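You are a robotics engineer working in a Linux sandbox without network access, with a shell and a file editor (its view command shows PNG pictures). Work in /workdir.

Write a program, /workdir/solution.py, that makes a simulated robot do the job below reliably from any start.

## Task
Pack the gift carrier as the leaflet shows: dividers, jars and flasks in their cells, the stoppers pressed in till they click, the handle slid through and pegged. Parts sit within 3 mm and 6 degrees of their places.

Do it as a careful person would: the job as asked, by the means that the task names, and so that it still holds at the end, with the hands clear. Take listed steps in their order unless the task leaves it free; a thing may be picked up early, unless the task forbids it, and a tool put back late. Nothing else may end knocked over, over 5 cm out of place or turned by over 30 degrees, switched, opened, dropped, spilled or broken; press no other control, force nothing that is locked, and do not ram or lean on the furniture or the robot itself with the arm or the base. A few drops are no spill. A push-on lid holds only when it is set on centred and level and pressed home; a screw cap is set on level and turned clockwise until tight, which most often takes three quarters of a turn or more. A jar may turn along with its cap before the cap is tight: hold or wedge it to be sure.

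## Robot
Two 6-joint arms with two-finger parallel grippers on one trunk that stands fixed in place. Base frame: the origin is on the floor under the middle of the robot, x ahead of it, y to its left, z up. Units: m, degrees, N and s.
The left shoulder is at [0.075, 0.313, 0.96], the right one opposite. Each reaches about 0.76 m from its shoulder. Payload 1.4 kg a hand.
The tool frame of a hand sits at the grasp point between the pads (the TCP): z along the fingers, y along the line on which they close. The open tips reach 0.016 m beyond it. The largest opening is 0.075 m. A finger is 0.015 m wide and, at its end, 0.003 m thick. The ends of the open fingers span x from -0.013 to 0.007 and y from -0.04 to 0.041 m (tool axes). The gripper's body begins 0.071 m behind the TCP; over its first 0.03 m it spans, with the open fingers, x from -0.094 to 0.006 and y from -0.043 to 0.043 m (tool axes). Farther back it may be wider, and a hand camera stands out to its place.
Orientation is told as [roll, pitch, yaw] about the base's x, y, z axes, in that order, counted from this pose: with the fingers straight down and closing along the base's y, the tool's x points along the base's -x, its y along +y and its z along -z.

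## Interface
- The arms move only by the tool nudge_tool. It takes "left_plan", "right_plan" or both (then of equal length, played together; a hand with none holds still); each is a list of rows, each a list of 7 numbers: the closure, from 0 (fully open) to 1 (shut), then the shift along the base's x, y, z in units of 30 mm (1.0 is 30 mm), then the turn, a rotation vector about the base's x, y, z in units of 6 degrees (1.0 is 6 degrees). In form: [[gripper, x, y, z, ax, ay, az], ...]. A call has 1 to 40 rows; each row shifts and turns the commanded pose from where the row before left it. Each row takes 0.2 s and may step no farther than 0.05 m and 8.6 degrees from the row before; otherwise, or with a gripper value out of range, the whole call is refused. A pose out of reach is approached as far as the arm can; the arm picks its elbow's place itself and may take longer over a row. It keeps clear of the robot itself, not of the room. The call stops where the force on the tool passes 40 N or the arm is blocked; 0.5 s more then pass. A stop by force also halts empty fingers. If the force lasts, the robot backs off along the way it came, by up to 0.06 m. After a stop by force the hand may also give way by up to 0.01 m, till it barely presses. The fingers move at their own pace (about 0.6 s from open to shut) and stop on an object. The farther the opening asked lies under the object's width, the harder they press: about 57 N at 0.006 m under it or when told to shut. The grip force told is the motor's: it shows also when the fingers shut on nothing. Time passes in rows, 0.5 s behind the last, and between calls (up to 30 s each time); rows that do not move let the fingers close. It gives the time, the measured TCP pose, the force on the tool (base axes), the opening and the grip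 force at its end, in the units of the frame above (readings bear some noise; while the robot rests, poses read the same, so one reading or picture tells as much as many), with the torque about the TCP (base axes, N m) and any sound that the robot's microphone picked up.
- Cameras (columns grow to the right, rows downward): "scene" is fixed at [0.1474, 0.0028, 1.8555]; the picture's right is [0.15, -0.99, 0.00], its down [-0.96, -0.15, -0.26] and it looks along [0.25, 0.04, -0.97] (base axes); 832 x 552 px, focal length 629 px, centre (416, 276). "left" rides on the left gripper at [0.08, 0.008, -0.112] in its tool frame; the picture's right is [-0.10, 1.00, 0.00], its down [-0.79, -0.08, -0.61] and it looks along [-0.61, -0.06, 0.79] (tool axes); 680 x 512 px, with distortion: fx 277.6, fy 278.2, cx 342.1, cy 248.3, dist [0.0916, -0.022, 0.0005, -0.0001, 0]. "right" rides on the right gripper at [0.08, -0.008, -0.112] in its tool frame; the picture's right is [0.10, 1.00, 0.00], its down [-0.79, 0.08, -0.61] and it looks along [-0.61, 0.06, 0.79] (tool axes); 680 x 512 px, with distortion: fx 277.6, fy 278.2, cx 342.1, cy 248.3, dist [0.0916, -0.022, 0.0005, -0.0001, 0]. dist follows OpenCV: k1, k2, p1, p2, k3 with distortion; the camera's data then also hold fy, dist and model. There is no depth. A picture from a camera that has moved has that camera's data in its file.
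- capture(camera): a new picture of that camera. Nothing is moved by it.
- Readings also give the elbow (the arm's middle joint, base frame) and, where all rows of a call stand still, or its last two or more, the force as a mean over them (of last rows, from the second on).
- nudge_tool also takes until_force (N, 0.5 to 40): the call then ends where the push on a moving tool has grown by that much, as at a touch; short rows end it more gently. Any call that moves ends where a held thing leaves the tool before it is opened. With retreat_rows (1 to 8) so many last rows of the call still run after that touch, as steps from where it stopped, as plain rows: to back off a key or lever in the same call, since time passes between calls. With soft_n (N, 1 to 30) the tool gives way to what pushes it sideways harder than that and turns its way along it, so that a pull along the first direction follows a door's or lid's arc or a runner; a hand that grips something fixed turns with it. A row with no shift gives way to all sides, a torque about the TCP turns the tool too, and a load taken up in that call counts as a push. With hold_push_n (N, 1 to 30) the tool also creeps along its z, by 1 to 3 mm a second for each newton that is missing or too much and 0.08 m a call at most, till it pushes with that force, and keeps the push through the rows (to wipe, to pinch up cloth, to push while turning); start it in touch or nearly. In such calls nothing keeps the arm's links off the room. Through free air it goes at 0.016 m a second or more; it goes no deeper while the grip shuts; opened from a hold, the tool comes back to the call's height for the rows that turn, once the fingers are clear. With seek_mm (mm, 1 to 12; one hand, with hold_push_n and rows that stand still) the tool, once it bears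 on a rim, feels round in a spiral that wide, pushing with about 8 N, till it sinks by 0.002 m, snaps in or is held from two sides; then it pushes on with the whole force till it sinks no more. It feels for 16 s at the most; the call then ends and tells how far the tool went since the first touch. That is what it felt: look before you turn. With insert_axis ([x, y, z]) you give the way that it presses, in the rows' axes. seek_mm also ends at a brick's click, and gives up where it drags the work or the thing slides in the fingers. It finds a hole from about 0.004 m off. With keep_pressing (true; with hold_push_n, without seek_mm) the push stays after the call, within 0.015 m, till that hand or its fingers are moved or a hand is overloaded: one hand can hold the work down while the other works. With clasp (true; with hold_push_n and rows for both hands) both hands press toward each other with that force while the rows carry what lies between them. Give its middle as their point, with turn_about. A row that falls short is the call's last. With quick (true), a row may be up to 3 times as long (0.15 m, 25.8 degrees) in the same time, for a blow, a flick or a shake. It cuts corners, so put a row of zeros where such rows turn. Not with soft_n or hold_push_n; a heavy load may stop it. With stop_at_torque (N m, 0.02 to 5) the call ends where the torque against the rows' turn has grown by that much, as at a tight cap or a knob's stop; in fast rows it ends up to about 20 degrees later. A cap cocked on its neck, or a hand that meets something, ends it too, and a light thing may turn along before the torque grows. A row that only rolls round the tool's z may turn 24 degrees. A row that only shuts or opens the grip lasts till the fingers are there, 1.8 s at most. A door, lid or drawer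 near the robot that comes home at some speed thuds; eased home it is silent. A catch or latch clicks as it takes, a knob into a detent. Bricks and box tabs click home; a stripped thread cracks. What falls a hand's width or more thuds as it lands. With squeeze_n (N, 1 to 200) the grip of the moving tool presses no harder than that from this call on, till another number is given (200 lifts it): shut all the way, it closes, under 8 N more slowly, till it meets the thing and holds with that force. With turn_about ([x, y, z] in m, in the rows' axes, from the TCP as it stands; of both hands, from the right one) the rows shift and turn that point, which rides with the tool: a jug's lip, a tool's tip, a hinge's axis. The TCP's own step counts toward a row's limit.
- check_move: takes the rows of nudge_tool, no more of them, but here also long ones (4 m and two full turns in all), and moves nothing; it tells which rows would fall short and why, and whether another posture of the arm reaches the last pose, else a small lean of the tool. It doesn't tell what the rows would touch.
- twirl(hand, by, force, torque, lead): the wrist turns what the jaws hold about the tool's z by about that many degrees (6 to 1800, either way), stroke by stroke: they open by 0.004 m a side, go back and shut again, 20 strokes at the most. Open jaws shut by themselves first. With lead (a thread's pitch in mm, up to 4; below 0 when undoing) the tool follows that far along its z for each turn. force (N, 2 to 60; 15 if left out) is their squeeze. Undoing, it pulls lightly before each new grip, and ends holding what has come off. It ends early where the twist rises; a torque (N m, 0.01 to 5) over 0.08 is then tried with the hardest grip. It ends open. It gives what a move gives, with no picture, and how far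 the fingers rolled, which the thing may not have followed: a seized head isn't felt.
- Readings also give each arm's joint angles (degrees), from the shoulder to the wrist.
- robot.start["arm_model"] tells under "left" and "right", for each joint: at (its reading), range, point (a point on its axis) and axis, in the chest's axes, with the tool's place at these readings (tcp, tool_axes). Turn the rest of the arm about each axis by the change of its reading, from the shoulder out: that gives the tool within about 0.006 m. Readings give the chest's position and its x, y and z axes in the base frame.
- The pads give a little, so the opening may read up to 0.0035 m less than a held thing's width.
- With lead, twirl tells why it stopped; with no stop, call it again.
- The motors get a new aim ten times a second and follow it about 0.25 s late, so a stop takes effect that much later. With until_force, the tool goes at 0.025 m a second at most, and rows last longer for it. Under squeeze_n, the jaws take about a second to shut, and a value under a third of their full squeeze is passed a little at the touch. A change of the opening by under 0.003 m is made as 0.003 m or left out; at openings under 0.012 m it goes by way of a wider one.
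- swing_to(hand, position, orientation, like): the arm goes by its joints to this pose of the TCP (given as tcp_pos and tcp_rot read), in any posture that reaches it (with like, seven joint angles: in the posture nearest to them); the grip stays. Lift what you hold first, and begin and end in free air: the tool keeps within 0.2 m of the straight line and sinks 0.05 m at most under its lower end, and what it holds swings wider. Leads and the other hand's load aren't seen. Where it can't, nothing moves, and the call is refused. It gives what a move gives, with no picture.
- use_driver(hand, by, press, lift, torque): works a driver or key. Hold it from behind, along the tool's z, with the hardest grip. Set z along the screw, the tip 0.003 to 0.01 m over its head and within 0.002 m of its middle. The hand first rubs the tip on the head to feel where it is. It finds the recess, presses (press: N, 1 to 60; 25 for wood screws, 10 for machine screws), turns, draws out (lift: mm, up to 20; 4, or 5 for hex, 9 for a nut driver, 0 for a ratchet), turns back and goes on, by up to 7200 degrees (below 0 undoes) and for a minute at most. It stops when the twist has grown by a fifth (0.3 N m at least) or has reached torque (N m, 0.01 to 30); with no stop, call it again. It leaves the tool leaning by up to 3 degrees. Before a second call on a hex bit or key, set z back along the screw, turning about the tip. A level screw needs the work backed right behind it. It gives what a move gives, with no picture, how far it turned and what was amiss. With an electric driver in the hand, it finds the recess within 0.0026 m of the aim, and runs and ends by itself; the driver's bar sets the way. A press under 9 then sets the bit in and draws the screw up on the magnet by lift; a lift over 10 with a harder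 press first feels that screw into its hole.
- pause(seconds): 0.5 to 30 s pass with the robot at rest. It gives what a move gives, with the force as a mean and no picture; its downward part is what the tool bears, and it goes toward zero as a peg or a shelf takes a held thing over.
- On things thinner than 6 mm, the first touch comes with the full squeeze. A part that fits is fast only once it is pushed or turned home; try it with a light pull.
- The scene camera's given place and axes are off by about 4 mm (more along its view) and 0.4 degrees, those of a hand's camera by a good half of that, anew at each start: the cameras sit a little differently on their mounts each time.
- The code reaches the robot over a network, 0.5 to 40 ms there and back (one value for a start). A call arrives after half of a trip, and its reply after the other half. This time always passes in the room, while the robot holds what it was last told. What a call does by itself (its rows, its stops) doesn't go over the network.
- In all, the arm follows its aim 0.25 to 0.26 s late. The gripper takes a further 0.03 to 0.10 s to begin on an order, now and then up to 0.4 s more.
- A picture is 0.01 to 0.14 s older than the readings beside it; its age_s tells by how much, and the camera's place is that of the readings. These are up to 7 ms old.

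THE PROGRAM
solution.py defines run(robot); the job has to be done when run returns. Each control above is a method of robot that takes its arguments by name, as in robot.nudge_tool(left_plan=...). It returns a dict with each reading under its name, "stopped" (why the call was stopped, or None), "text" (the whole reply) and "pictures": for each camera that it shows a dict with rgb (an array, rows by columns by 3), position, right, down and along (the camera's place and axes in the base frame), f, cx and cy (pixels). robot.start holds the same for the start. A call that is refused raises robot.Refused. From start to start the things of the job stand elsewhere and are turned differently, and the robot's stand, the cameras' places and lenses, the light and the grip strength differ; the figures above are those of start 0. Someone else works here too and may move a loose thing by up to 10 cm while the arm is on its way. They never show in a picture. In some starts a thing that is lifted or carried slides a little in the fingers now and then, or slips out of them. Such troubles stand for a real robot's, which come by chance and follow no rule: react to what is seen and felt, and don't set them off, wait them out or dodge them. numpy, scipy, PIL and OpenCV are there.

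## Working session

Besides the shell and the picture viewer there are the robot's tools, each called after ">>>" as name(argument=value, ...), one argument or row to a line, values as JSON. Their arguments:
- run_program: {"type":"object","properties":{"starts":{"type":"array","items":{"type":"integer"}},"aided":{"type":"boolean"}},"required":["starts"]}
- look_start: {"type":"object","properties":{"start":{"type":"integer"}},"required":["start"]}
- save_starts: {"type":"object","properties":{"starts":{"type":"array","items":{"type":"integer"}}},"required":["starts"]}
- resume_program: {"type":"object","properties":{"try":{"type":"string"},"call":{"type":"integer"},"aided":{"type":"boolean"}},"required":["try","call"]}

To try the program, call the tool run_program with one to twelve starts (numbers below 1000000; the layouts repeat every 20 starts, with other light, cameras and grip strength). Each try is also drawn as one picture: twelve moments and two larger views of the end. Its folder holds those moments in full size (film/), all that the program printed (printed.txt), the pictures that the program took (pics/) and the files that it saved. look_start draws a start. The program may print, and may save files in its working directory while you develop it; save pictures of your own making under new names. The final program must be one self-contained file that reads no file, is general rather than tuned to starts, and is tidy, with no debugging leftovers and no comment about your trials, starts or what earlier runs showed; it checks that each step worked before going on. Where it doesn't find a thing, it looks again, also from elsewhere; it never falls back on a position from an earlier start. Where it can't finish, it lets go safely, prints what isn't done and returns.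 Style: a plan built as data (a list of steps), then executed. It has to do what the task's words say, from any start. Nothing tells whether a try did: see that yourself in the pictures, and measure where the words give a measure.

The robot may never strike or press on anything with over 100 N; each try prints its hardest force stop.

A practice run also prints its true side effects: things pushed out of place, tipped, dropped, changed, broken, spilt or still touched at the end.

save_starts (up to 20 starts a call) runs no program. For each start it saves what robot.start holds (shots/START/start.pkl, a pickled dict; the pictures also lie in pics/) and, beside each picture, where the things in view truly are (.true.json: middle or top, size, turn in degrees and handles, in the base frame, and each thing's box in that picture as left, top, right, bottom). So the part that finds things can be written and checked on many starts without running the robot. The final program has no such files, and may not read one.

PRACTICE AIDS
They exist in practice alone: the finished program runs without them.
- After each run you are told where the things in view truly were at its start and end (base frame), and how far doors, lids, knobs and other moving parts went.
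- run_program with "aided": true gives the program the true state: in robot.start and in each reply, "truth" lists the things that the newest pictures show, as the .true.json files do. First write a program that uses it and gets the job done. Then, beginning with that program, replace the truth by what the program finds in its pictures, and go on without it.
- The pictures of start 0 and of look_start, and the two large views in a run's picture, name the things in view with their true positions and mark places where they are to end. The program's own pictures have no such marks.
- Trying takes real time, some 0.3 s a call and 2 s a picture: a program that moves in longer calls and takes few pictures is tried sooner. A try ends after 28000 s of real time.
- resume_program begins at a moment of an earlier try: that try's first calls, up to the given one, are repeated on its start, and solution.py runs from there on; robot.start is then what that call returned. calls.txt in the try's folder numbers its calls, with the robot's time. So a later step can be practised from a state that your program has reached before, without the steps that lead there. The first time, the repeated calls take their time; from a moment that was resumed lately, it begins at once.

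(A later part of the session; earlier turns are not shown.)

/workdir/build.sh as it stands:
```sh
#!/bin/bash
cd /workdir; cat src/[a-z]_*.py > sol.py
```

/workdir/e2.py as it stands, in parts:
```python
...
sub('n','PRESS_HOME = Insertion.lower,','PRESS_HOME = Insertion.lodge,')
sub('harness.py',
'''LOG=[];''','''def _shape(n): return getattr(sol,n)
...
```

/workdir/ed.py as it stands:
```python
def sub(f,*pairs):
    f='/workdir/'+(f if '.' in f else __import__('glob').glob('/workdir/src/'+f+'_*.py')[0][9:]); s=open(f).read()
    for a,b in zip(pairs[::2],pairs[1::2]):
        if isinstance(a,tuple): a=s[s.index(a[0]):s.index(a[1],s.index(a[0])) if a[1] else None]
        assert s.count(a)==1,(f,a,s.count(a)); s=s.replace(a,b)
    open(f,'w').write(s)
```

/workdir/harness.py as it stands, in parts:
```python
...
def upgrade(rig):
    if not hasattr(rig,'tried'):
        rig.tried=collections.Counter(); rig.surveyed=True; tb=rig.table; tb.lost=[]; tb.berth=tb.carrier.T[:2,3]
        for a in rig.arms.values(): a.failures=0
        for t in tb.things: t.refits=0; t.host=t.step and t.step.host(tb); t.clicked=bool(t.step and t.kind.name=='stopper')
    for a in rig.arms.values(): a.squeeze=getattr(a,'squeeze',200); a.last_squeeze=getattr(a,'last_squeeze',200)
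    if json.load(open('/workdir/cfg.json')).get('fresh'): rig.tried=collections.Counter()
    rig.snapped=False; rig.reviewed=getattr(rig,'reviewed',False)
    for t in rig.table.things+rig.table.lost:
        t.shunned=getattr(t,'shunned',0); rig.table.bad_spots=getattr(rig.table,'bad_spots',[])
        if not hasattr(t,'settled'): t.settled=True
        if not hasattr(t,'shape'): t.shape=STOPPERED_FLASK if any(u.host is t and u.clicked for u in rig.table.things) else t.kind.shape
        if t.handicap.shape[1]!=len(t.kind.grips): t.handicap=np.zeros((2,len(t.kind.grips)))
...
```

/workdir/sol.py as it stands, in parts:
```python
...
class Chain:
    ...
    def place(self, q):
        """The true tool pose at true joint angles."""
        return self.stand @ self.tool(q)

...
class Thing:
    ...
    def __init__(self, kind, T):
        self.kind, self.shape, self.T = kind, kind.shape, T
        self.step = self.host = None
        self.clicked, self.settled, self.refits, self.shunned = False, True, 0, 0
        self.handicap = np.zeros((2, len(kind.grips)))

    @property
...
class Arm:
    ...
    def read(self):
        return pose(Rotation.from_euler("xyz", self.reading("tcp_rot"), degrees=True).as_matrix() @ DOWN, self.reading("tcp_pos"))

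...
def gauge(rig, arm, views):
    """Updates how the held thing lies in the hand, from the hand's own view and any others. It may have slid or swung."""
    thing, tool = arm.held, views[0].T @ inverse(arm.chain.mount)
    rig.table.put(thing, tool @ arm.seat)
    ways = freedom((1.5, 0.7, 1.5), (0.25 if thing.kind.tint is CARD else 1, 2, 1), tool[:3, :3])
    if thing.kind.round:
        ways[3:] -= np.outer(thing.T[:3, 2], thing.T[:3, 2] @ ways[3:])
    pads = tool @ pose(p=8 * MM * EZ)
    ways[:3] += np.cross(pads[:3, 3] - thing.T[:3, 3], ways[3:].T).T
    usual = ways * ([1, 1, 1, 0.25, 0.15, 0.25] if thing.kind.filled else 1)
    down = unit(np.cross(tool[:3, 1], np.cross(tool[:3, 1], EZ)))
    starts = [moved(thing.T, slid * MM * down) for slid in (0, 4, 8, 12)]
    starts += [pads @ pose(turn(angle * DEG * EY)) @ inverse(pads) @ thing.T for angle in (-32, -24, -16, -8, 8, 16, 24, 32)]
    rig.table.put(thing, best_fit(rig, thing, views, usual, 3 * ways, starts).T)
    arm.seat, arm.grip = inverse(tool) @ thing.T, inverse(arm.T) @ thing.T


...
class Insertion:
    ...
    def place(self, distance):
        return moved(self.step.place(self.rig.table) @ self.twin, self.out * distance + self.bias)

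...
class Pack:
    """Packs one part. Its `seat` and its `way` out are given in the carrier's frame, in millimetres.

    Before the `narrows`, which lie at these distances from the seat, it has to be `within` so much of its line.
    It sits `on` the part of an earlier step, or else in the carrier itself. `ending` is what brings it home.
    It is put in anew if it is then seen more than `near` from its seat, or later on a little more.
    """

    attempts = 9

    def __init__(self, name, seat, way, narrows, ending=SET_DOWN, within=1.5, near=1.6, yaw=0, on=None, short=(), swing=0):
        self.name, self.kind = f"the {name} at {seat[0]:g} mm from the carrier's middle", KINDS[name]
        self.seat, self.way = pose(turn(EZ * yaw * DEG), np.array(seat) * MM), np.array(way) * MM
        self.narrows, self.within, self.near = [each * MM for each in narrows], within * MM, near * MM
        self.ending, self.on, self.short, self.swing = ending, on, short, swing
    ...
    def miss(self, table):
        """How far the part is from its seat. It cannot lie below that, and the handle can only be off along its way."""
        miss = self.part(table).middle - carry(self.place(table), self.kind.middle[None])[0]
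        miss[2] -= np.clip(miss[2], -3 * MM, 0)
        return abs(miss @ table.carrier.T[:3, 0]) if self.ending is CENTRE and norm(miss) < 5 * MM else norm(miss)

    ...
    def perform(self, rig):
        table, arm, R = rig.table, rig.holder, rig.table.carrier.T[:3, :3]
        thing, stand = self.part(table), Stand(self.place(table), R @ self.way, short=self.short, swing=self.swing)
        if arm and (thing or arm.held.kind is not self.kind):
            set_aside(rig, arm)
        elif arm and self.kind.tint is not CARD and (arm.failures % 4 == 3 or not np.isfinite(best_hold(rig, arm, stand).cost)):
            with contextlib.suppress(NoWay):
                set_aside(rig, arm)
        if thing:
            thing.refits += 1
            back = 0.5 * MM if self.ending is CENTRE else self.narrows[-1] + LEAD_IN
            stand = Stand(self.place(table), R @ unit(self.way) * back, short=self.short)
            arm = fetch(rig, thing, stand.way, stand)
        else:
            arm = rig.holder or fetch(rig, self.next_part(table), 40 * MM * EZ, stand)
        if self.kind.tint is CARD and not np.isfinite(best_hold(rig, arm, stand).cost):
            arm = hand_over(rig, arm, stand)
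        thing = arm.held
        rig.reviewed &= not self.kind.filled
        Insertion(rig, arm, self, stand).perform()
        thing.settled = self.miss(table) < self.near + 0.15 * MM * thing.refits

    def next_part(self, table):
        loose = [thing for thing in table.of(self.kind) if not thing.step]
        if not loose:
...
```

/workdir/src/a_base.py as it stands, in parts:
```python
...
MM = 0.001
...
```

```bash
cd /workdir; cat > e1.py <<'E'
from ed import sub
sub('l',"for slid in (0, 4, 8, 12)]","for slid in (-8, -4, 0, 4, 8, 12)]")
sub('e',"""        self.handicap = np.zeros((2, len(kind.grips)))
""","""        self.handicap, self.drift = np.zeros((2, len(kind.grips))), np.zeros(3)
""")
sub('m',"self.out * distance + self.bias)","self.out * distance + self.bias - self.thing.drift)")
sub('n',"""        thing.settled = self.miss(table) < self.near + 0.15 * MM * thing.refits
""","""        thing.settled = self.miss(table) < self.near + 0.15 * MM * thing.refits
        if thing.refits and self.kind.filled and not thing.settled:
            thing.drift = np.clip(thing.drift + 0.5 * (thing.T - self.place(table))[:3, 3] * [1, 1, 0], -1.5 * MM, 1.5 * MM)
""")
sub('n',"""    It is put in anew if it is then seen more than `near` from its seat, or later on a little more.
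""","""    It is put in anew if it is then seen more than `near` from its seat, or later on a little more;
    a vessel that misses once more is aimed against its drift.
""")
s=open('harness.py').read()
s=s.replace("t.shunned=getattr(t,'shunned',0);","t.shunned=getattr(t,'shunned',0); t.drift=getattr(t,'drift',np.zeros(3));")
open('harness.py','w').write(s)
E
python e1.py; ./build.sh; echo '{"troubles":14}' > cfg.json; cat src/a_base.py src/i_rig.py src/k_plan.py
```

```text
"""Packs the gift carrier as its leaflet shows.

The arms read their poses some degrees off, so the program first calibrates them from their own
cameras. It then finds every part by matching its outline in several pictures, and works through
PLAN. Lengths are in metres and angles in radians; poses are 4x4 matrices in the base frame.
"""
import collections
import contextlib
import copy
import itertools

import cv2
import numpy as np
from scipy import sparse
from scipy.sparse.csgraph import connected_components, dijkstra
from scipy.spatial.transform import Rotation

MM = 0.001
DEG = np.pi / 180
EX, EY, EZ = np.eye(3)
DOWN = np.diag([-1.0, 1.0, -1.0])
SIDES = {"left": 1, "right": -1}
TABLE = 0.760
BOARD = 0.770


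class Trouble(Exception):
    """An action did not work out; the step that it belongs to may be tried again."""


class Lost(Trouble):
    """A thing is not where it was thought to be."""


class NoWay(Trouble):
    """No free way or grip has been found for a hand."""


class Blocked(Trouble):
    """Something holds a hand back."""


# ---------------------------------------------------------------- geometry

def dot(a, b):
    return np.einsum("...i,...i", a, b)


def norm(v):
    return np.sqrt(dot(v, v))


def unit(v):
    v = np.asarray(v, float)
    return v / (norm(v)[..., None] + 1e-12)


def wrap(angle):
    return (angle + np.pi) % (2 * np.pi) - np.pi


def turn(vector):
    return Rotation.from_rotvec(np.reshape(vector, (-1, 3))).as_matrix().reshape(*np.shape(vector), 3)


def pose(R=np.eye(3), p=(0, 0, 0)):
    R, p = np.asarray(R, float), np.asarray(p, float)
    T = np.zeros(np.broadcast_shapes(R.shape[:-2], p.shape[:-1]) + (4, 4))
    T[..., :3, :3], T[..., :3, 3], T[..., 3, 3] = R, p, 1
    return T


def inverse(T):
    R = np.swapaxes(T[..., :3, :3], -1, -2)
    return pose(R, -(R @ T[..., :3, 3:])[..., 0])


def carry(T, points):
    """The points of a body that has pose T, or each of a stack of poses."""
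    return points @ np.swapaxes(T[..., :3, :3], -1, -2) + T[..., None, :3, 3]


def moved(T, shift):
    return pose(T[..., :3, :3], T[..., :3, 3] + shift)


def step_to(A, B):
    """The shift and the turn, in base axes, that lead from pose A to pose B."""
    shift, spin = B[..., :3, 3] - A[..., :3, 3], B[..., :3, :3] @ np.swapaxes(A[..., :3, :3], -1, -2)
    return np.concatenate([shift, Rotation.from_matrix(spin.reshape(-1, 3, 3)).as_rotvec().reshape(shift.shape)], -1)


def stepped(T, step):
    return pose(turn(step[..., 3:]) @ T[..., :3, :3], T[..., :3, 3] + step[..., :3])


def angle_between(a, b):
    return np.arccos(np.clip(dot(unit(a), unit(b)), -1, 1))


def heading(v):
    return np.arctan2(v[..., 1], v[..., 0])


def squared_up(R):
    U, _, V = np.linalg.svd(R)
    return U @ V


# ---------------------------------------------------------------- the robot in its room

STATIONS = np.array([
    [37, -89, 77, 94, -6, 37], [35, -55, 44, 93, -35, -105], [62, -80, 93, 85, -36, -79], [37, -111, 125, 76, -54, -98],
    [-25, -118, 102, 92, 10, 60], [-43, -108, 114, 41, -4, -95], [-14, -97, 90, 85, -2, -26], [-10, -73, 68, 91, 9, -38],
    [-34, -57, 45, 86, 9, -101], [-39, -58, 48, 88, 2, 107], [-34, -77, 92, 77, 63, 98], [34, -72, 67, 75, -3, 104]]) * DEG
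TRUNK = box((-400, 145), (-420, 420), (0, 925)) + box((-400, 128), (-128, 128), (0, 1108))
UNSEEN_ROOM = box((-400, 2000), (-2000, 2000), (0, 945)) + box((610, 2000), (-2000, 2000), (0, 1100))


class Rig:
    """The robot with what it knows of its surroundings."""

    def __init__(self, robot):
        self.robot, self.reply = robot, robot.start
        self.draw = np.random.default_rng(0)
        self.arms = {side: Arm(self, side) for side in SIDES}
        self.table = None
        self.overhead = None
        self.surveyed = self.reviewed = self.snapped = False
        self.tried = collections.Counter()

    @property
    def holder(self):
        return next((arm for arm in self.arms.values() if arm.held), None)

    def other(self, arm):
        return next(each for each in self.arms.values() if each is not arm)

    def surroundings(self, *but):
        return TRUNK + (self.table.room + self.table.fittings + self.table.solids(*but) if self.table else UNSEEN_ROOM)

    def obstacles(self, arm):
        other = self.other(arm)
        return self.surroundings(arm.held) + other.solids(other.q)

    def station(self, arm, number=0):
        """Joint angles from which a hand's camera sees the table; the first of them is out of the way."""
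        s = SIDES[arm.side]
        return STATIONS[number] * [s, 1, 1, 1, s, s]

    def look(self, name):
        view = View(name, self.robot.capture(camera=name)["pictures"][name],
                    {side: (arm.read, arm.opening) for side, arm in self.arms.items()})
        if name in self.arms:
            arm = self.arms[name]
            read = view.T @ inverse(arm.chain.given_mount)
            arm.offsets.append(step_to(read, arm.read))
            view.hands[name] = stepped(read, np.median(arm.offsets, axis=0)), arm.opening
            view.T = arm.chain.camera(view.hands[name][0])
        elif self.overhead is not None:
            view.T = self.overhead
        self.mask(view)
        return view

    def mask(self, view):
        pieces = []
        for side, arm in self.arms.items():
            read, opening = view.hands[side]
            if side == view.name:
                pieces += arm.pieces(view.T @ inverse(arm.chain.mount), opening)[:-6]
            else:
                pieces += arm.pieces(arm.chain.place(arm.chain.true_angles(read)), opening)
        view.cover(pieces)

    def tour(self):
        """Pictures of the table from above and from the stations of each free arm; later tours vary the stations."""
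        views, arms = [], [arm for arm in self.arms.values() if not arm.held]
        for arm in arms:
            self.park(arm)
        for arm in arms:
            for number in [*range(1, len(STATIONS)), 0]:
                variation = self.draw.uniform(-1, 1, 6) * [5, 1, 1, 4, 6, 8] * DEG * bool(self.table and number)
                with contextlib.suppress(NoWay):
                    arm.travel(self.station(arm, number) + variation, OPEN if number % 2 == 0 else 0.0)
                    views.append(self.look(arm.side))
        return views + [self.look("scene")]

    def calibrate(self, views):
        """Works out the errors of the arms and cameras from the views of a tour, and with them the table."""
        chains = {side: arm.chain for side, arm in self.arms.items()}
        seats = {side: camera_seat(chain, [view for view in views if view.name == side]) for side, chain in chains.items()}
        for side, chain in chains.items():
            chain.errors = np.r_[ERROR_MEAN[:12], seats[side][0], np.zeros(6)]
        for view in views[:-1]:
            view.T = chains[view.name].camera(view.hands[view.name][0])
            self.mask(view)
        calibration = Calibration(chains, views, seats)
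        calibration.adjust([30, 30, 20, 10, 10, 5, 5, 3, 2, 2, 1, 1, 0.7, 0.7, 0.5])
        green = tint_map(views, GREEN, AREA + BOARD * EZ)
        boards = [[shape, find_board(shape, side, views, green).T, BOARD] for shape, side in ((GLASS_BOARD, 1), (CARD_BOARD, -1))]
        calibration.adjust([4, 4, 3, 3, 2, 2, 1.5, 1.5, 1, 1, 1, 1], boards)
        for view in views:
            self.mask(view)
        self.overhead = views[-1].T
        self.table = Table(views, [T for _, T, _ in boards], calibration.points[calibration.sure])

    def park(self, arm):
        if norm(arm.q - self.station(arm)) > 10 * DEG:
            arm.travel(self.station(arm), OPEN, rest=0)


# ---------------------------------------------------------------- choosing grips

BACK_OFF = 56 * MM


class Stand:
    """A pose at which a thing is taken or left; it comes and goes along `way`.

    `choices` are the poses that will do for the hand, with the play of the open fingers on each side and a cost.
    A thing may be let go some millimetres `short` of its place. A card may be taken `askew` by some degrees, for it gives
    in its rack, and what can roll may be taken some millimetres `aside`. At the far end of its way it is turned by `swing` degrees.
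    """

    def __init__(self, T, way, plays=(10, 7, 4.5), short=(), askew=(), aside=(), swing=0):
        self.T, self.way, self.swing = T, np.asarray(way, float), swing
        hinge = pose(p=47 * MM * EZ)
        poses = ([T] + [moved(T, unit(way) * each * MM) for each in short]
                 + [T @ hinge @ pose(turn(EX * each * DEG)) @ inverse(hinge) for each in askew]
                 + [moved(T, unit(np.cross(EZ, T[:3, 2])) * each * MM) for each in aside])
        self.choices = [(each, play * MM, rank + 0.5 * tight) for rank, each in enumerate(poses) for tight, play in enumerate(plays)]

    def has_on_its_way(self, thing):
        offset = thing.middle - carry(self.T, thing.kind.middle[None])[0]
        aside = offset - unit(self.way) * np.clip(offset @ unit(self.way), 0, norm(self.way))
        return norm(aside) < 8 * MM and norm(step_to(thing.twin_near(self.T), self.T)[3:]) < 15 * DEG

    def lift(self, T, side):
        """The motion that takes a thing from one of the choices to the far end of its way."""
        return pose(turn(EZ * self.swing * SIDES[side] * DEG), self.T[:3, 3] + self.way) @ pose(p=-T[:3, 3])


class Hold:
    """A way to have the hand on a thing at a stand: the thing's pose, the fingers' play and what it costs."""

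    def __init__(self, T, play, cost):
        self.T, self.play, self.cost = T, play, cost


def backed(tools, distance):
    return tools @ pose(p=-distance * EZ)


def comfort(arm, tools, widths, play, lift, around, own, daring):
    """What it costs an arm to have its hand at each of a stack of poses on a thing, which comes or goes by the motion `lift`.

    The hand has to be clear of the solids `around`, less `daring`, and of the thing's `own` while it is open.
    """
    far = lift @ tools
    stages = [(tools, 0, around), (tools, play, around + own), (backed(tools, BACK_OFF / 2), play, around + own),
              (backed(tools, BACK_OFF), play, around + own), (far, 0, around)]
    way = (far - tools)[:, :3, 3]
    stages += [(moved(tools, way * share), 0, around) for share in np.linspace(0, 1, int(norm(way).min() / 0.025) + 2)[1:-1]]
    angles = np.array([arm.chain.solve(stage[0]) for stage in stages])
    slack = arm.chain.slack(angles).min(axis=0)
    off_axis = norm(arm.chain.frames(angles[0])[1][:, 4, :2] - arm.chain.base[:2])
    live = np.flatnonzero((slack > 2 * DEG) & (off_axis > 0.11))
    room, cost = np.full(len(tools), np.inf), np.full(len(tools), np.inf)
    for q, (_, spare, solids) in zip(angles, stages):
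        if len(live):
            balls = arm.balls(q[live], np.minimum(widths[live] + 2 * spare, OPEN))
            room[live] = np.minimum(room[live], solids.gap(*balls, most=10 * MM).min(axis=-1))
            live = live[room[live] > -daring]
    cost[live] = (3 * np.exp(-room[live] / (2 * MM)) + 2 * np.exp(-slack[live] / (6 * DEG))
                  + 0.8 * angle_between(tools[live, :3, 2], -EZ) ** 2 + 0.3 * (angles[0, live, 4:] ** 2) @ [1, 0.3])
    return cost


def holds(rig, arm, thing, stand, grips, widths, daring=0.0):
    """For each grip: the best way for an arm to have it on a thing at a stand. What is on its way in is not turned round."""
    kind, around, own = thing.kind, rig.surroundings(thing), thing.solids + rig.table.riders(thing)
    twins = inverse(thing.twin_near(stand.T)) @ thing.T[None] if thing is arm.held and stand.has_on_its_way(thing) else kind.twins
    best = [Hold(stand.T, 0, np.inf)] * len(grips)
    for T, play, price in stand.choices:
        tools = T @ twins @ grips[:, None]
        costs = np.full(tools.shape[:2], np.inf)
        worth_it = (tools[..., 2, 2] < 0) & np.array([[hold.cost > price + 1.5] for hold in best])
        if worth_it.any():
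            costs[worth_it] = price + comfort(arm, tools[worth_it], widths[np.nonzero(worth_it)[0]], play,
                                              stand.lift(T, arm.side), around, own.at(T @ inverse(thing.twin_near(T))), daring)
        best = [Hold(T @ twins[row.argmin()], play, row.min()) if row.min() < hold.cost else hold for hold, row in zip(best, costs)]
    return best


def free_spots(rig, thing, count):
    """Places on the table or a board, well apart, with room for a thing and a hand, and the room of each."""
    table, size = rig.table, thing.kind.radius
    solids = table.solids(thing) + table.fittings
    level = cv2.morphologyEx(np.uint8(table.ground < BOARD), cv2.MORPH_GRADIENT, np.ones((3, 3))) == 0
    room, headroom = (
        cv2.distanceTransform(np.uint8(mask & (solids.gap(AREA + (table.ground + height)[..., None] * EZ, most=6 * MM) > 3 * MM)),
                              cv2.DIST_L2, 5) * CELL for mask, height in ((table.open & level, 6 * MM), (table.open, 36 * MM)))
    reach = np.array([np.abs(norm(AREA[..., :2] - arm.chain.base[:2]) - 0.37) for arm in rig.arms.values()])
    worth = np.where(room > min(size, 30 * MM) + 6 * MM, np.minimum(room, size + 15 * MM) + 0.7 * np.minimum(headroom, 0.11), -9)
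    for place in table.bad_spots:
        worth[norm(AREA[..., :2] - place[:2]) < size + 20 * MM] = -9
    for number in range(count):
        cell = np.unravel_index(np.argmax(worth - 0.3 * [*reach, *[reach.max(axis=0)] * 2][number % 4]), worth.shape)
        if worth[cell] > 0:
            yield AREA[cell] + table.ground[cell] * EZ, room[cell]
        worth[norm(AREA - AREA[cell]) < size + 40 * MM] = -9


def stopovers(rig, thing):
    """Stands at which a thing can be put down to be taken anew, each with a cost."""
    kind = thing.kind
    table, solids = rig.table, rig.table.solids(thing) + rig.table.fittings
    for place, room in free_spots(rig, thing, 8):
        for rest in kind.stopovers:
            upright = kind.round and rest[2, 2] > 0.9
            for yaw in [0] if upright else np.arange(0, 360 if kind.round else 180, 30) * DEG:
                T = pose(turn(yaw * EZ), place) @ moved(rest, -carry(rest, kind.middle[None])[0] * [1, 1, 0])
                under = cell_of(carry(T, kind.core))
                if (table.open[under] & (table.ground[under] == place[2])).all() and solids.gap(carry(T, kind.skin) + 5 * MM * EZ).min() > 4 * MM:
                    yield Stand(T, 35 * MM * EZ, (9,)), 2 + 4 * (kind.filled and not upright) + 2 * np.exp(-room / (40 * MM))


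def shared(giver, kind, grip, width, costs):
    """The `costs` of the other hand's grips, for each twin of a card; infinite where the giver's hand, in its grip, is in the way."""
    middles, radii, spread = giver.rig.other(giver).hand
    tools, solids = kind.twins @ kind.grips[:, None], (giver.body + finger_solids(width + ROOM)).at(grip)
    room = solids.gap(carry(np.array([tools, backed(tools, BACK_OFF)]), middles + ROOM * spread), radii).min(axis=(0, -1))
    return np.where(room > ROOM, costs[:, None], np.inf)


def first_leg(rig, thing, way_out, goal):
    """The arm, the grip, the hold and the next stand on the cheapest way to bring a thing to its goal.

    For a thing that has been shunned before, very tight holds will do, and a card may be passed from hand to hand.
    """
    kind, arms = thing.kind, list(rig.arms.values())
    askew = np.array([5, 10, 15]) * np.sign(thing.T[0, 1]) if kind.tint is CARD and thing.T[2, 2] > 0.9 and not thing.step else ()
    here = Stand(thing.T, way_out, (7.5, 3.5), askew=askew, aside=(3.5, -3.5) if kind.round and abs(thing.T[2, 2]) < 0.7 else ())
    for daring in (0, 3 * MM, 6 * MM)[:2 + bool(thing.shunned)]:
        stands, tolls, found = [here, goal], [0, 0], []
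        for more in ([], stopovers(rig, thing))[:1 if thing.step or kind.tint is CARD or kind.shape is CARRIER else 2]:
            for stand, toll in more:
                stands.append(stand)
                tolls.append(toll)
            found += [[holds(rig, arm, thing, stand, kind.grips, kind.widths, daring) for arm in arms] for stand in stands[len(found):]]
            costs = np.array([[[hold.cost for hold in row] for row in rows] for rows in found])
            costs[0] += thing.handicap
            legs = np.array([(costs + cost + kind.costs).min(axis=(1, 2)) + toll + 0.1 for cost, toll in zip(costs, tolls)])
            total, before = dijkstra(legs, indices=1, return_predecessors=True)
            if total[0] < 8 or not np.isfinite(costs[0]).any():
                break
        if before[0] >= 0:
            arm, grip = np.unravel_index((costs[0] + costs[before[0]] + kind.costs).argmin(), costs.shape[1:])
            return arms[arm], grip, found[0][arm][grip], stands[before[0]]
        if kind.tint is CARD and thing.shunned and daring:
            ways = [(costs[0, arm, grip] + shared(arms[arm], kind, kind.grips[grip], kind.widths[grip], costs[1, 1 - arm]).min(), arm, grip)
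                    for arm, grip in np.argwhere(np.isfinite(costs[0]))]
            cost, arm, grip = min(ways, default=(np.inf, 0, 0))
            if np.isfinite(cost):
                return arms[arm], grip, found[0][arm][grip], goal
    thing.shunned += 1
    raise NoWay(f"no way to handle the {kind.name}")


def meeting(rig, giver, goal):
    """Where the other hand can take a card over, in a grip that will do at its goal: the giver's angles, the grip and a twin."""
    thing, taker, draw, count = giver.held, rig.other(giver), rig.draw, 40000
    kind, around = thing.kind, rig.surroundings(thing)
    costs = np.array([hold.cost for hold in holds(rig, taker, thing, goal, kind.grips, kind.widths)])
    costs = shared(giver, kind, inverse(giver.grip), giver.opening, costs)
    poses = pose(turn(draw.normal(0, 2, (count, 3))), draw.uniform([0.3, -0.2, 0.92], [0.55, 0.2, 1.12], (count, 3)))
    grips, twins = np.unravel_index(draw.choice(np.argsort(costs, axis=None)[:12], count), costs.shape)
    costs, twins = costs[grips, twins], kind.twins[twins]
    tools = {giver: poses @ inverse(giver.grip), taker: poses @ twins @ kind.grips[grips]}
    q = {arm: arm.chain.solve(np.stack([tool, backed(tool, BACK_OFF)], 1)) for arm, tool in tools.items()}
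    slack = np.min([arm.chain.slack(q[arm]) for arm in q], axis=(0, 2))
    for k in np.argsort(costs - np.minimum(slack, 25 * DEG) / (5 * DEG))[:400]:
        if slack[k] > 6 * DEG and np.isfinite(costs[k]) and all(
                arm.clearance(q[arm][k], around + rig.other(arm).solids(q[rig.other(arm)][k, 0]), ROOM).min() > 0.7 * ROOM for arm in q):
            return q[giver][k, 0], grips[k], twins[k]
    raise NoWay(f"the {kind.name} cannot be handed over")


def vantage(rig, arm, points, across, solids, screens):
    """Joint angles from which a hand's camera sees the points well, looking along the axis `across` if it can."""
    count, draw, centre = 20000, rig.draw, points.mean(axis=0)
    bearing, rise, roll, pitch = draw.uniform([-180, 8, -180, -28], [180, 70, 180, 4], (count, 4)).T[..., None] * DEG
    distance = draw.uniform(0.16, 0.42, (count, 1))
    along_ray = turn(bearing * EZ) @ turn((np.pi / 2 + rise) * EY) @ turn(roll * EZ)
    cameras = pose(along_ray @ turn(pitch * EX), centre - distance * along_ray[..., 2])
    q = arm.chain.solve(cameras @ inverse(arm.chain.mount))
    worth = (0.25 + np.abs(along_ray[..., 2] @ across) ** 2) / distance[:, 0] - 0.5 * norm(np.nan_to_num(q - arm.q) * JOINT_COST)
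    live = np.flatnonzero((arm.chain.slack(q) > 7 * DEG) & (np.abs(q[:, 4]) < 65 * DEG)
                          & (norm(arm.chain.frames(q)[1][:, 4, :2] - arm.chain.base[:2]) > 0.12))
    batches = np.array_split(live[np.argsort(-worth[live])], len(live) // 300 + 1)
    live = list(itertools.islice((k for batch in batches for k in batch[arm.clearance(q[batch], solids, OPEN) > 1.4 * ROOM]), 80))
    if not len(live):
        raise NoWay(f"the {arm.side} camera cannot get a view")
    return q[max(live, key=lambda k: worth[k] * (1 - screens.hides(points, cameras[k, :3, 3]).mean()) ** 2)]


def side_view(rig, arm, thing, tool):
    """Joint angles not far from a pose of the tool, from which the camera sees a thing from one side, past the shut fingers."""
    shifts = rig.draw.uniform([-60, -60, -45], [30, 60, 0], (120, 3)) * MM
    tools, points, screens = tool @ pose(p=shifts), carry(thing.T, thing.kind.probes), rig.table.screens(thing)
    q, fingers = arm.chain.solve(tools), finger_solids(0)
    room = np.min([arm.clearance(q, rig.obstacles(arm), opening) for opening in (0, OPEN / 2, OPEN)], axis=0)
    live = np.flatnonzero((arm.chain.slack(q) > 4 * DEG) & (room > 0.8 * ROOM))

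    def worth(k):
        hidden = (screens + fingers.at(tools[k])).hides(points, (tools[k] @ arm.chain.mount)[:3, 3])
        return (1 - hidden.mean()) * (0.04 + abs(shifts[k, 1] + 8 * MM * SIDES[arm.side])) / (0.2 + norm(shifts[k]))

    if not len(live):
        raise NoWay(f"there is no room beside the {thing.kind.name}")
    return q[max(live, key=worth)]


def berth_for_carrier(rig, carrier):
    """The pose, square and near the robot, to which the carrier can be slid, or its own if that is as good."""
    table = rig.table
    around = table.solids(carrier) + table.fittings
    outline = carrier.kind.skin[(carrier.kind.skin[:, 2] < 30 * MM) & (np.abs(carrier.kind.skin[:, :2]) > [0.1, 0.07]).any(axis=1)]
    x, y, yaw = np.meshgrid(np.arange(0.30, 0.5, 0.01), carrier.T[1, 3] + np.arange(-0.06, 0.061, 0.006), np.arange(-105, -74, 5) * DEG)
    poses = np.r_[carrier.T[None], pose(turn(yaw.reshape(-1, 1) * EZ), np.c_[x.ravel(), y.ravel(), np.full(x.size, TABLE)])]
    poses = poses[(poses[:, 0, 3] > table.edge + 0.088) | (np.arange(len(poses)) == 0)]
    gaps = around.gap(carry(poses, outline[::3])).min(axis=1)
    cost = (((poses[:, 0, 3] - 0.36) / 0.04) ** 2 + (poses[:, 1, 3] / 0.15) ** 2 + ((heading(poses[:, :3, 0]) / DEG + 90) / 8) ** 2
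            + 6 * np.exp(-gaps / (8 * MM)))
    cost[0] -= 1.5
    for k in np.argsort(cost):
        passed = stepped(carrier.T, step_to(carrier.T, poses[k]) * np.linspace(0, 1, 12)[:, None])
        if k == 0 or around.gap(carry(passed, outline)).min() > min(6 * MM, gaps[0] - 2 * MM):
            return poses[k] if k else None
```

>>> run_program(
  starts=[107,108,109,110,111,112,113,114],
  aided=true,
)

```text
start 107: the program ran to its end; ended at 1442 s after 1043 calls; force stops 0; side effects: none; picture: runs/049_start107/film.png
truly, at the start (base frame, m): gift carrier middle [0.505, -0.066, 0.846], turned -110.0 degrees; long card divider middle [0.594, -0.352, 0.798], turned -86.0 degrees; carrier handle middle [0.445, -0.362, 0.787], turned -86.0 degrees; small ajvar jar middle [0.468, 0.132, 0.818], turned -90.0 degrees; brandy flask middle [0.593, 0.344, 0.827], turned -165.0 degrees; small plum butter jar middle [0.467, 0.427, 0.788], turned -1.0 degrees; brandy flask middle [0.571, 0.242, 0.827], turned -87.0 degrees; small apricot jar middle [0.485, 0.214, 0.818], turned -79.0 degrees; brandy flask middle [0.568, 0.132, 0.827], turned -90.0 degrees; short card divider middle [0.544, -0.355, 0.798], turned -86.0 degrees; handle peg middle [0.41, -0.429, 0.777], turned 13.0 degrees; short card divider middle [0.496, -0.358, 0.798], turned -86.0 degrees; handle peg middle [0.383, -0.487, 0.777], turned -27.0 degrees; flask stopper middle [0.383, 0.308, 0.784], turned -90.0 degrees; flask stopper middle [0.338, 0.223, 0.774], turned -154.0 degrees; flask stopper middle [0.338, 0.359, 0.773], turned 31.0 degrees
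truly, at the end (base frame, m): gift carrier middle [0.4, -0.055, 0.846], turned -91.0 degrees; long card divider middle [0.4, -0.054, 0.794], turned 89.0 degrees; carrier handle middle [0.4, -0.054, 0.909], turned -91.0 degrees; small ajvar jar middle [0.37, 0.01, 0.814], turned 179.0 degrees; brandy flask middle [0.434, 0.008, 0.823], turned 153.0 degrees; small plum butter jar middle [0.368, -0.053, 0.814], turned -62.0 degrees; brandy flask middle [0.433, -0.057, 0.823], turned -128.0 degrees; small apricot jar middle [0.366, -0.118, 0.814], turned -121.0 degrees; brandy flask middle [0.431, -0.12, 0.823], turned 180.0 degrees; short card divider middle [0.399, -0.087, 0.794], turned -1.0 degrees; handle peg middle [0.397, -0.17, 0.914], turned -66.0 degrees; short card divider middle [0.401, -0.022, 0.794], turned -1.0 degrees; handle peg middle [0.402, 0.062, 0.914], turned 144.0 degrees; flask stopper middle [0.434, 0.008, 0.883], turned -175.0 degrees; flask stopper middle [0.433, -0.057, 0.883], turned 176.0 degrees; flask stopper middle [0.431, -0.12, 0.883], turned -72.0 degrees
10@656 refit mine 0.5 1.8 0.4 | true 0.4 2.5 0.5 tilt 0
3@740 refit mine 2.0 1.3 -0.8 | true 1.3 0.7 -0.0 tilt 0
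11@772 refit mine -2.1 -0.1 0.5 | true -2.5 -0.4 0.5 tilt 0
14@925 the fingers missed the peg pick<take<fetch
true 1.1 1.0 1.0 1.0 1.7 1.8 0.9 1.8 1.9 2.0 1.9 2.0 1.0 1.4 2.1
undone [] calls 1043 real 1699

start 108: the program ran to its end; ended at 1163 s after 863 calls; force stops 0; side effects: none; picture: runs/049_start108/film.png
truly, at the start (base frame, m): gift carrier middle [0.465, 0.037, 0.846], turned -116.0 degrees; long card divider middle [0.603, -0.276, 0.798], turned -95.0 degrees; carrier handle middle [0.453, -0.262, 0.787], turned -95.0 degrees; small ajvar jar middle [0.474, 0.244, 0.818], turned 162.0 degrees; brandy flask middle [0.552, 0.408, 0.827], turned 159.0 degrees; small plum butter jar middle [0.468, 0.408, 0.818], turned -90.0 degrees; brandy flask middle [0.568, 0.32, 0.827], turned -90.0 degrees; small apricot jar middle [0.468, 0.32, 0.818], turned -90.0 degrees; brandy flask middle [0.568, 0.232, 0.827], turned -90.0 degrees; short card divider middle [0.553, -0.271, 0.798], turned -95.0 degrees; handle peg middle [0.377, -0.348, 0.777], turned -15.0 degrees; short card divider middle [0.505, -0.267, 0.798], turned -95.0 degrees; handle peg middle [0.552, -0.367, 0.777], turned -146.0 degrees; flask stopper middle [0.34, 0.26, 0.773], turned 114.0 degrees; flask stopper middle [0.381, 0.463, 0.773], turned 140.0 degrees; flask stopper middle [0.349, 0.362, 0.783], turned -114.0 degrees
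truly, at the end (base frame, m): gift carrier middle [0.402, 0.026, 0.846], turned -92.0 degrees; long card divider middle [0.402, 0.027, 0.794], turned -92.0 degrees; carrier handle middle [0.402, 0.027, 0.909], turned -91.0 degrees; small ajvar jar middle [0.371, 0.092, 0.814], turned 59.0 degrees; brandy flask middle [0.433, -0.041, 0.823], turned 42.0 degrees; small plum butter jar middle [0.369, 0.027, 0.814], turned -133.0 degrees; brandy flask middle [0.436, 0.09, 0.823], turned 8.0 degrees; small apricot jar middle [0.369, -0.038, 0.814], turned -146.0 degrees; brandy flask middle [0.435, 0.024, 0.823], turned -110.0 degrees; short card divider middle [0.401, -0.006, 0.794], turned 178.0 degrees; handle peg middle [0.404, 0.143, 0.914], turned -158.0 degrees; short card divider middle [0.403, 0.059, 0.794], turned 178.0 degrees; handle peg middle [0.399, -0.089, 0.914], turned 171.0 degrees; flask stopper middle [0.433, -0.041, 0.883], turned 34.0 degrees; flask stopper middle [0.436, 0.09, 0.883], turned 79.0 degrees; flask stopper middle [0.435, 0.024, 0.883], turned -169.0 degrees
5@326 refit mine -1.2 1.1 0.2 | true -0.3 0.2 -0.0 tilt 0
11@662 refit mine -2.5 -2.3 0.4 | true -1.9 -1.3 0.5 tilt 0
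true 1.1 0.7 0.7 1.1 1.1 0.4 1.2 1.2 0.4 0.7 0.7 1.5 1.0 1.8 1.1
undone [] calls 863 real 1384

start 109: the program ran to its end; ended at 1159 s after 851 calls; force stops 0; side effects: none; picture: runs/049_start109/film.png
truly, at the start (base frame, m): gift carrier middle [0.445, 0.043, 0.846], turned -89.0 degrees; long card divider middle [0.55, -0.25, 0.798], turned -90.0 degrees; carrier handle middle [0.4, -0.251, 0.787], turned -90.0 degrees; small ajvar jar middle [0.44, 0.241, 0.818], turned -80.0 degrees; brandy flask middle [0.475, 0.452, 0.827], turned 62.0 degrees; small plum butter jar middle [0.378, 0.533, 0.788], turned 5.0 degrees; brandy flask middle [0.518, 0.32, 0.827], turned -90.0 degrees; small apricot jar middle [0.418, 0.32, 0.818], turned -90.0 degrees; brandy flask middle [0.518, 0.232, 0.827], turned -90.0 degrees; short card divider middle [0.5, -0.25, 0.798], turned -90.0 degrees; handle peg middle [0.46, -0.363, 0.777], turned 20.0 degrees; short card divider middle [0.452, -0.251, 0.798], turned -90.0 degrees; handle peg middle [0.324, -0.38, 0.777], turned 123.0 degrees; flask stopper middle [0.291, 0.459, 0.773], turned 36.0 degrees; flask stopper middle [0.307, 0.295, 0.784], turned -28.0 degrees; flask stopper middle [0.357, 0.296, 0.784], turned 103.0 degrees
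truly, at the end (base frame, m): gift carrier middle [0.372, 0.02, 0.846], turned -89.0 degrees; long card divider middle [0.372, 0.02, 0.794], turned -89.0 degrees; carrier handle middle [0.372, 0.02, 0.909], turned -89.0 degrees; small ajvar jar middle [0.339, 0.084, 0.814], turned 166.0 degrees; brandy flask middle [0.403, -0.045, 0.823], turned -75.0 degrees; small plum butter jar middle [0.34, 0.019, 0.814], turned -116.0 degrees; brandy flask middle [0.404, 0.084, 0.823], turned -132.0 degrees; small apricot jar middle [0.341, -0.044, 0.814], turned -143.0 degrees; brandy flask middle [0.405, 0.02, 0.823], turned -119.0 degrees; short card divider middle [0.372, -0.013, 0.794], turned -179.0 degrees; handle peg middle [0.374, -0.096, 0.914], turned 175.0 degrees; short card divider middle [0.371, 0.053, 0.794], turned -179.0 degrees; handle peg middle [0.371, 0.136, 0.914], turned 161.0 degrees; flask stopper middle [0.403, -0.045, 0.883], turned -53.0 degrees; flask stopper middle [0.405, 0.02, 0.883], turned -70.0 degrees; flask stopper middle [0.404, 0.084, 0.883], turned 38.0 degrees
3@376 refit mine 1.9 -0.3 -0.1 | true 2.5 -0.7 -0.0 tilt 0
true 0.5 1.0 0.8 2.1 0.5 1.2 2.1 0.6 1.3 0.8 0.9 1.7 0.2 0.2 1.0
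undone [] calls 851 real 1344

start 110: the program ran to its end; ended at 1191 s after 857 calls; force stops 0; side effects: none; picture: runs/049_start110/film.png
truly, at the start (base frame, m): gift carrier middle [0.425, 0.036, 0.846], turned -93.0 degrees; long card divider middle [0.492, -0.233, 0.798], turned -85.0 degrees; carrier handle middle [0.343, -0.247, 0.787], turned -85.0 degrees; small ajvar jar middle [0.368, 0.232, 0.818], turned -90.0 degrees; brandy flask middle [0.457, 0.42, 0.827], turned -92.0 degrees; small plum butter jar middle [0.37, 0.446, 0.818], turned 111.0 degrees; brandy flask middle [0.468, 0.32, 0.827], turned -90.0 degrees; small apricot jar middle [0.358, 0.315, 0.818], turned 64.0 degrees; brandy flask middle [0.473, 0.204, 0.827], turned 86.0 degrees; short card divider middle [0.443, -0.238, 0.798], turned -85.0 degrees; handle peg middle [0.309, -0.24, 0.777], turned -166.0 degrees; short card divider middle [0.395, -0.242, 0.798], turned -85.0 degrees; handle peg middle [0.308, -0.363, 0.777], turned -157.0 degrees; flask stopper middle [0.256, 0.219, 0.784], turned -61.0 degrees; flask stopper middle [0.225, 0.304, 0.771], turned -59.0 degrees; flask stopper middle [0.264, 0.465, 0.773], turned 37.0 degrees
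truly, at the end (base frame, m): gift carrier middle [0.37, 0.037, 0.846], turned -89.0 degrees; carrier handle middle [0.369, 0.035, 0.909], turned -89.0 degrees; small ajvar jar middle [0.336, 0.1, 0.814], turned 168.0 degrees; brandy flask middle [0.404, -0.028, 0.823], turned 155.0 degrees; small plum butter jar middle [0.337, 0.037, 0.814], turned 57.0 degrees; brandy flask middle [0.402, 0.037, 0.823], turned -131.0 degrees; small apricot jar middle [0.337, -0.028, 0.814], turned 11.0 degrees; brandy flask middle [0.401, 0.103, 0.823], turned 57.0 degrees; short card divider middle [0.37, 0.005, 0.794], turned -179.0 degrees; handle peg middle [0.368, 0.151, 0.914], turned -26.0 degrees; short card divider middle [0.37, 0.07, 0.794], turned -179.0 degrees; handle peg middle [0.371, -0.08, 0.914], turned 163.0 degrees; flask stopper middle [0.404, -0.028, 0.883], turned 151.0 degrees; flask stopper middle [0.401, 0.103, 0.883], turned 168.0 degrees; flask stopper middle [0.402, 0.037, 0.883], turned -52.0 degrees; preserves board middle [0.383, 0.32, 0.771], turned -90.0 degrees
10@600 refit mine -2.2 -0.2 0.4 | true -1.7 0.5 0.5 tilt 0
true 0.5 0.8 0.8 0.8 0.6 1.1 0.9 0.6 1.0 1.8 0.8 1.4 2.2 2.1 1.1
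undone [] calls 857 real 1403

start 111: the program ran to its end; ended at 1396 s after 1030 calls; force stops 0; side effects: none; picture: runs/049_start111/film.png
truly, at the start (base frame, m): gift carrier middle [0.432, -0.081, 0.846], turned -100.0 degrees; long card divider middle [0.558, -0.368, 0.798], turned -92.0 degrees; carrier handle middle [0.408, -0.363, 0.787], turned -92.0 degrees; small ajvar jar middle [0.414, 0.127, 0.818], turned -93.0 degrees; brandy flask middle [0.523, 0.297, 0.827], turned -93.0 degrees; small plum butter jar middle [0.44, 0.344, 0.818], turned -27.0 degrees; brandy flask middle [0.511, 0.193, 0.827], turned 62.0 degrees; small apricot jar middle [0.419, 0.214, 0.818], turned -93.0 degrees; brandy flask middle [0.499, 0.091, 0.827], turned 52.0 degrees; short card divider middle [0.508, -0.367, 0.798], turned -92.0 degrees; handle peg middle [0.331, -0.452, 0.777], turned -55.0 degrees; short card divider middle [0.46, -0.365, 0.798], turned -92.0 degrees; handle peg middle [0.369, -0.49, 0.777], turned -15.0 degrees; flask stopper middle [0.306, 0.314, 0.783], turned -101.0 degrees; flask stopper middle [0.334, 0.219, 0.784], turned -93.0 degrees; flask stopper middle [0.329, 0.131, 0.784], turned -93.0 degrees
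truly, at the end (base frame, m): gift carrier middle [0.373, -0.06, 0.846], turned -91.0 degrees; long card divider middle [0.374, -0.06, 0.794], turned -91.0 degrees; carrier handle middle [0.373, -0.059, 0.909], turned -91.0 degrees; small ajvar jar middle [0.343, 0.005, 0.814], turned 176.0 degrees; brandy flask middle [0.406, 0.004, 0.823], turned -148.0 degrees; small plum butter jar middle [0.341, -0.062, 0.814], turned -79.0 degrees; brandy flask middle [0.405, -0.061, 0.823], turned 30.0 degrees; small apricot jar middle [0.34, -0.125, 0.814], turned -148.0 degrees; brandy flask middle [0.403, -0.125, 0.823], turned -26.0 degrees; short card divider middle [0.373, -0.093, 0.794], turned -1.0 degrees; handle peg middle [0.374, 0.058, 0.914], turned -155.0 degrees; short card divider middle [0.374, -0.028, 0.794], turned -1.0 degrees; handle peg middle [0.372, -0.174, 0.914], turned 176.0 degrees; flask stopper middle [0.403, -0.125, 0.883], turned -142.0 degrees; flask stopper middle [0.406, 0.004, 0.883], turned -79.0 degrees; flask stopper middle [0.405, -0.061, 0.883], turned -91.0 degrees
3@258 refit mine 0.8 -2.0 0.2 | true 1.4 -1.3 -0.0 tilt 0
5@386 refit mine 1.1 2.0 -0.3 | true 1.3 1.4 -0.0 tilt 0
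9@608 refit mine 2.5 -2.8 -0.5 | true 3.5 -2.6 0.5 tilt 0
11@700 the apricot jar has swung in the hand check
4@749 refit mine 1.6 1.5 -0.5 | true 2.3 1.5 -0.0 tilt 0
10@777 refit mine -1.9 -2.1 -0.5 | true -1.5 -2.5 0.5 tilt 0
12@838 the handle has swung in the hand check
true 1.1 0.8 0.9 1.6 0.6 0.7 1.5 0.7 0.7 1.6 2.5 0.9 1.0 2.2 2.2
undone [] calls 1030 real 1638

start 112: the program ran to its end; ended at 1397 s after 1017 calls; force stops 0; side effects: none; picture: runs/049_start112/film.png
truly, at the start (base frame, m): gift carrier middle [0.432, 0.008, 0.846], turned -101.0 degrees; long card divider middle [0.543, -0.265, 0.798], turned -90.0 degrees; carrier handle middle [0.393, -0.265, 0.787], turned -90.0 degrees; small ajvar jar middle [0.401, 0.248, 0.818], turned -88.0 degrees; brandy flask middle [0.509, 0.43, 0.827], turned 147.0 degrees; small plum butter jar middle [0.409, 0.441, 0.818], turned -108.0 degrees; brandy flask middle [0.514, 0.328, 0.827], turned -86.0 degrees; small apricot jar middle [0.414, 0.322, 0.818], turned -86.0 degrees; brandy flask middle [0.501, 0.206, 0.827], turned -61.0 degrees; short card divider middle [0.493, -0.265, 0.798], turned -90.0 degrees; handle peg middle [0.35, -0.397, 0.777], turned -11.0 degrees; short card divider middle [0.445, -0.265, 0.798], turned -90.0 degrees; handle peg middle [0.309, -0.382, 0.777], turned -58.0 degrees; flask stopper middle [0.294, 0.121, 0.773], turned -115.0 degrees; flask stopper middle [0.329, 0.317, 0.784], turned -86.0 degrees; flask stopper middle [0.334, 0.229, 0.784], turned -86.0 degrees
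truly, at the end (base frame, m): gift carrier middle [0.397, 0.003, 0.846], turned -91.0 degrees; long card divider middle [0.397, 0.003, 0.794], turned -91.0 degrees; carrier handle middle [0.397, 0.003, 0.909], turned -91.0 degrees; small ajvar jar middle [0.367, 0.068, 0.814], turned 167.0 degrees; brandy flask middle [0.43, 0.002, 0.823], turned 92.0 degrees; small plum butter jar middle [0.365, 0.002, 0.814], turned -164.0 degrees; brandy flask middle [0.429, 0.066, 0.823], turned -130.0 degrees; small apricot jar middle [0.363, -0.06, 0.814], turned -141.0 degrees; brandy flask middle [0.427, -0.064, 0.823], turned -152.0 degrees; short card divider middle [0.396, -0.03, 0.794], turned 179.0 degrees; handle peg middle [0.399, 0.119, 0.914], turned -75.0 degrees; short card divider middle [0.397, 0.035, 0.794], turned 179.0 degrees; handle peg middle [0.394, -0.113, 0.914], turned -170.0 degrees; flask stopper middle [0.429, 0.066, 0.883], turned -140.0 degrees; flask stopper middle [0.427, -0.064, 0.883], turned 115.0 degrees; flask stopper middle [0.43, 0.002, 0.883], turned -70.0 degrees
8@509 the stopper is not where it was best_fit<locate<put_down<fetch
5@620 refit mine 1.2 2.1 -0.2 | true 1.3 2.4 -0.0 tilt 0
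5@652 refit mine -0.5 1.9 -0.2 | true -0.7 2.4 -0.0 tilt 0
10@772 refit mine -1.7 -0.4 0.4 | true -1.5 0.5 0.5 tilt 0
14@978 the right arm was stopped on its way: out of reach travel<travel<travel<pick<take<fetch
true 0.5 1.0 0.8 1.6 0.5 2.3 1.6 0.6 2.3 1.3 1.8 1.4 0.2 0.7 0.4
undone [] calls 1017 real 1628

start 113: the program ran to its end; ended at 1158 s after 844 calls; force stops 0; side effects: none; picture: runs/049_start113/film.png
truly, at the start (base frame, m): gift carrier middle [0.431, 0.123, 0.846], turned -85.0 degrees; long card divider middle [0.549, -0.153, 0.798], turned -85.0 degrees; carrier handle middle [0.399, -0.165, 0.787], turned -85.0 degrees; small ajvar jar middle [0.395, 0.312, 0.818], turned 99.0 degrees; brandy flask middle [0.517, 0.538, 0.827], turned -143.0 degrees; small plum butter jar middle [0.418, 0.508, 0.818], turned -90.0 degrees; brandy flask middle [0.518, 0.42, 0.827], turned -90.0 degrees; small apricot jar middle [0.418, 0.42, 0.818], turned -90.0 degrees; brandy flask middle [0.518, 0.332, 0.827], turned -90.0 degrees; short card divider middle [0.499, -0.157, 0.798], turned -85.0 degrees; handle peg middle [0.337, -0.135, 0.792], turned -85.0 degrees; short card divider middle [0.451, -0.161, 0.798], turned -85.0 degrees; handle peg middle [0.449, -0.281, 0.777], turned -86.0 degrees; flask stopper middle [0.274, 0.542, 0.771], turned -163.0 degrees; flask stopper middle [0.341, 0.552, 0.783], turned -156.0 degrees; flask stopper middle [0.308, 0.384, 0.784], turned 50.0 degrees
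truly, at the end (base frame, m): gift carrier middle [0.374, 0.112, 0.846], turned -90.0 degrees; long card divider middle [0.374, 0.112, 0.794], turned -90.0 degrees; carrier handle middle [0.374, 0.112, 0.909], turned -90.0 degrees; small ajvar jar middle [0.34, 0.176, 0.814], turned -15.0 degrees; brandy flask middle [0.405, 0.046, 0.823], turned 79.0 degrees; small plum butter jar middle [0.341, 0.112, 0.814], turned -144.0 degrees; brandy flask middle [0.405, 0.176, 0.823], turned -144.0 degrees; small apricot jar middle [0.341, 0.048, 0.814], turned -168.0 degrees; brandy flask middle [0.406, 0.111, 0.823], turned -120.0 degrees; short card divider middle [0.374, 0.08, 0.794], turned -180.0 degrees; handle peg middle [0.374, 0.228, 0.914], turned -43.0 degrees; short card divider middle [0.373, 0.144, 0.794], turned 0.0 degrees; handle peg middle [0.373, -0.004, 0.914], turned 170.0 degrees; flask stopper middle [0.405, 0.176, 0.883], turned -34.0 degrees; flask stopper middle [0.406, 0.111, 0.883], turned 127.0 degrees; flask stopper middle [0.405, 0.046, 0.883], turned 69.0 degrees
11@655 refit mine -2.3 -0.4 0.3 | true -2.1 -0.5 0.5 tilt 0
true 0.5 1.2 0.7 1.7 1.0 1.8 1.7 1.1 1.8 1.9 0.7 1.3 0.2 0.2 0.9
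undone [] calls 844 real 1415

start 114: the program ran to its end; ended at 1505 s after 1070 calls; force stops 0; side effects: none; picture: runs/049_start114/film.png
truly, at the start (base frame, m): gift carrier middle [0.523, -0.01, 0.846], turned -90.0 degrees; long card divider middle [0.599, -0.288, 0.798], turned -91.0 degrees; carrier handle middle [0.458, -0.407, 0.783], turned -98.0 degrees; small ajvar jar middle [0.472, 0.183, 0.818], turned -91.0 degrees; brandy flask middle [0.564, 0.38, 0.827], turned -175.0 degrees; small plum butter jar middle [0.472, 0.388, 0.818], turned -113.0 degrees; brandy flask middle [0.554, 0.282, 0.827], turned -61.0 degrees; small apricot jar middle [0.475, 0.271, 0.818], turned -91.0 degrees; brandy flask middle [0.572, 0.181, 0.827], turned -91.0 degrees; short card divider middle [0.549, -0.287, 0.798], turned -91.0 degrees; handle peg middle [0.414, -0.265, 0.777], turned -179.0 degrees; short card divider middle [0.501, -0.285, 0.798], turned -91.0 degrees; handle peg middle [0.41, -0.391, 0.777], turned -127.0 degrees; flask stopper middle [0.376, 0.395, 0.784], turned -81.0 degrees; flask stopper middle [0.366, 0.313, 0.784], turned -67.0 degrees; flask stopper middle [0.363, 0.169, 0.784], turned 48.0 degrees
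truly, at the end (base frame, m): gift carrier middle [0.408, -0.01, 0.846], turned -91.0 degrees; long card divider middle [0.408, -0.01, 0.794], turned -91.0 degrees; carrier handle middle [0.408, -0.009, 0.909], turned 89.0 degrees; small ajvar jar middle [0.377, 0.055, 0.814], turned 166.0 degrees; brandy flask middle [0.442, -0.01, 0.823], turned 130.0 degrees; small plum butter jar middle [0.375, -0.009, 0.814], turned -156.0 degrees; brandy flask middle [0.439, -0.076, 0.823], turned -164.0 degrees; small apricot jar middle [0.376, -0.074, 0.814], turned -146.0 degrees; brandy flask middle [0.442, 0.056, 0.823], turned 22.0 degrees; short card divider middle [0.408, -0.042, 0.794], turned 179.0 degrees; handle peg middle [0.489, -0.276, 0.777], turned -6.0 degrees; short card divider middle [0.409, 0.022, 0.794], turned 179.0 degrees; handle peg middle [0.409, 0.107, 0.914], turned 143.0 degrees; flask stopper middle [0.442, 0.056, 0.883], turned 166.0 degrees; flask stopper middle [0.442, -0.01, 0.883], turned -110.0 degrees; flask stopper middle [0.439, -0.076, 0.883], turned -27.0 degrees
3@264 refit mine 1.5 -0.8 0.0 | true 1.4 -0.3 -0.0 tilt 0
5@411 refit mine 1.0 -1.7 0.4 | true 0.4 -1.6 -0.0 tilt 0
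8@566 the way leads out of reach line<let_go<release
9@662 refit mine 1.1 -2.1 -0.4 | true 1.5 -1.6 0.5 tilt 0
3@813 refit mine 0.9 1.9 -0.9 | true -0.7 1.6 -0.0 tilt 0
13@947 the peg is not where it was best_fit<locate<pick<take<fetch
14@1069 no way to handle the peg first_leg<take<fetch
14@1070 no way to handle the peg first_leg<take<fetch
14@1070 no way to handle the peg first_leg<take<fetch
14@1070 no way to handle the peg first_leg<take<fetch
14@1070 no way to handle the peg first_leg<take<fetch
14@1070 no way to handle the peg first_leg<take<fetch
14@1070 no way to handle the peg first_leg<take<fetch
14@1070 no way to handle the peg first_leg<take<fetch
undone [14] calls 1070 real 1675
```

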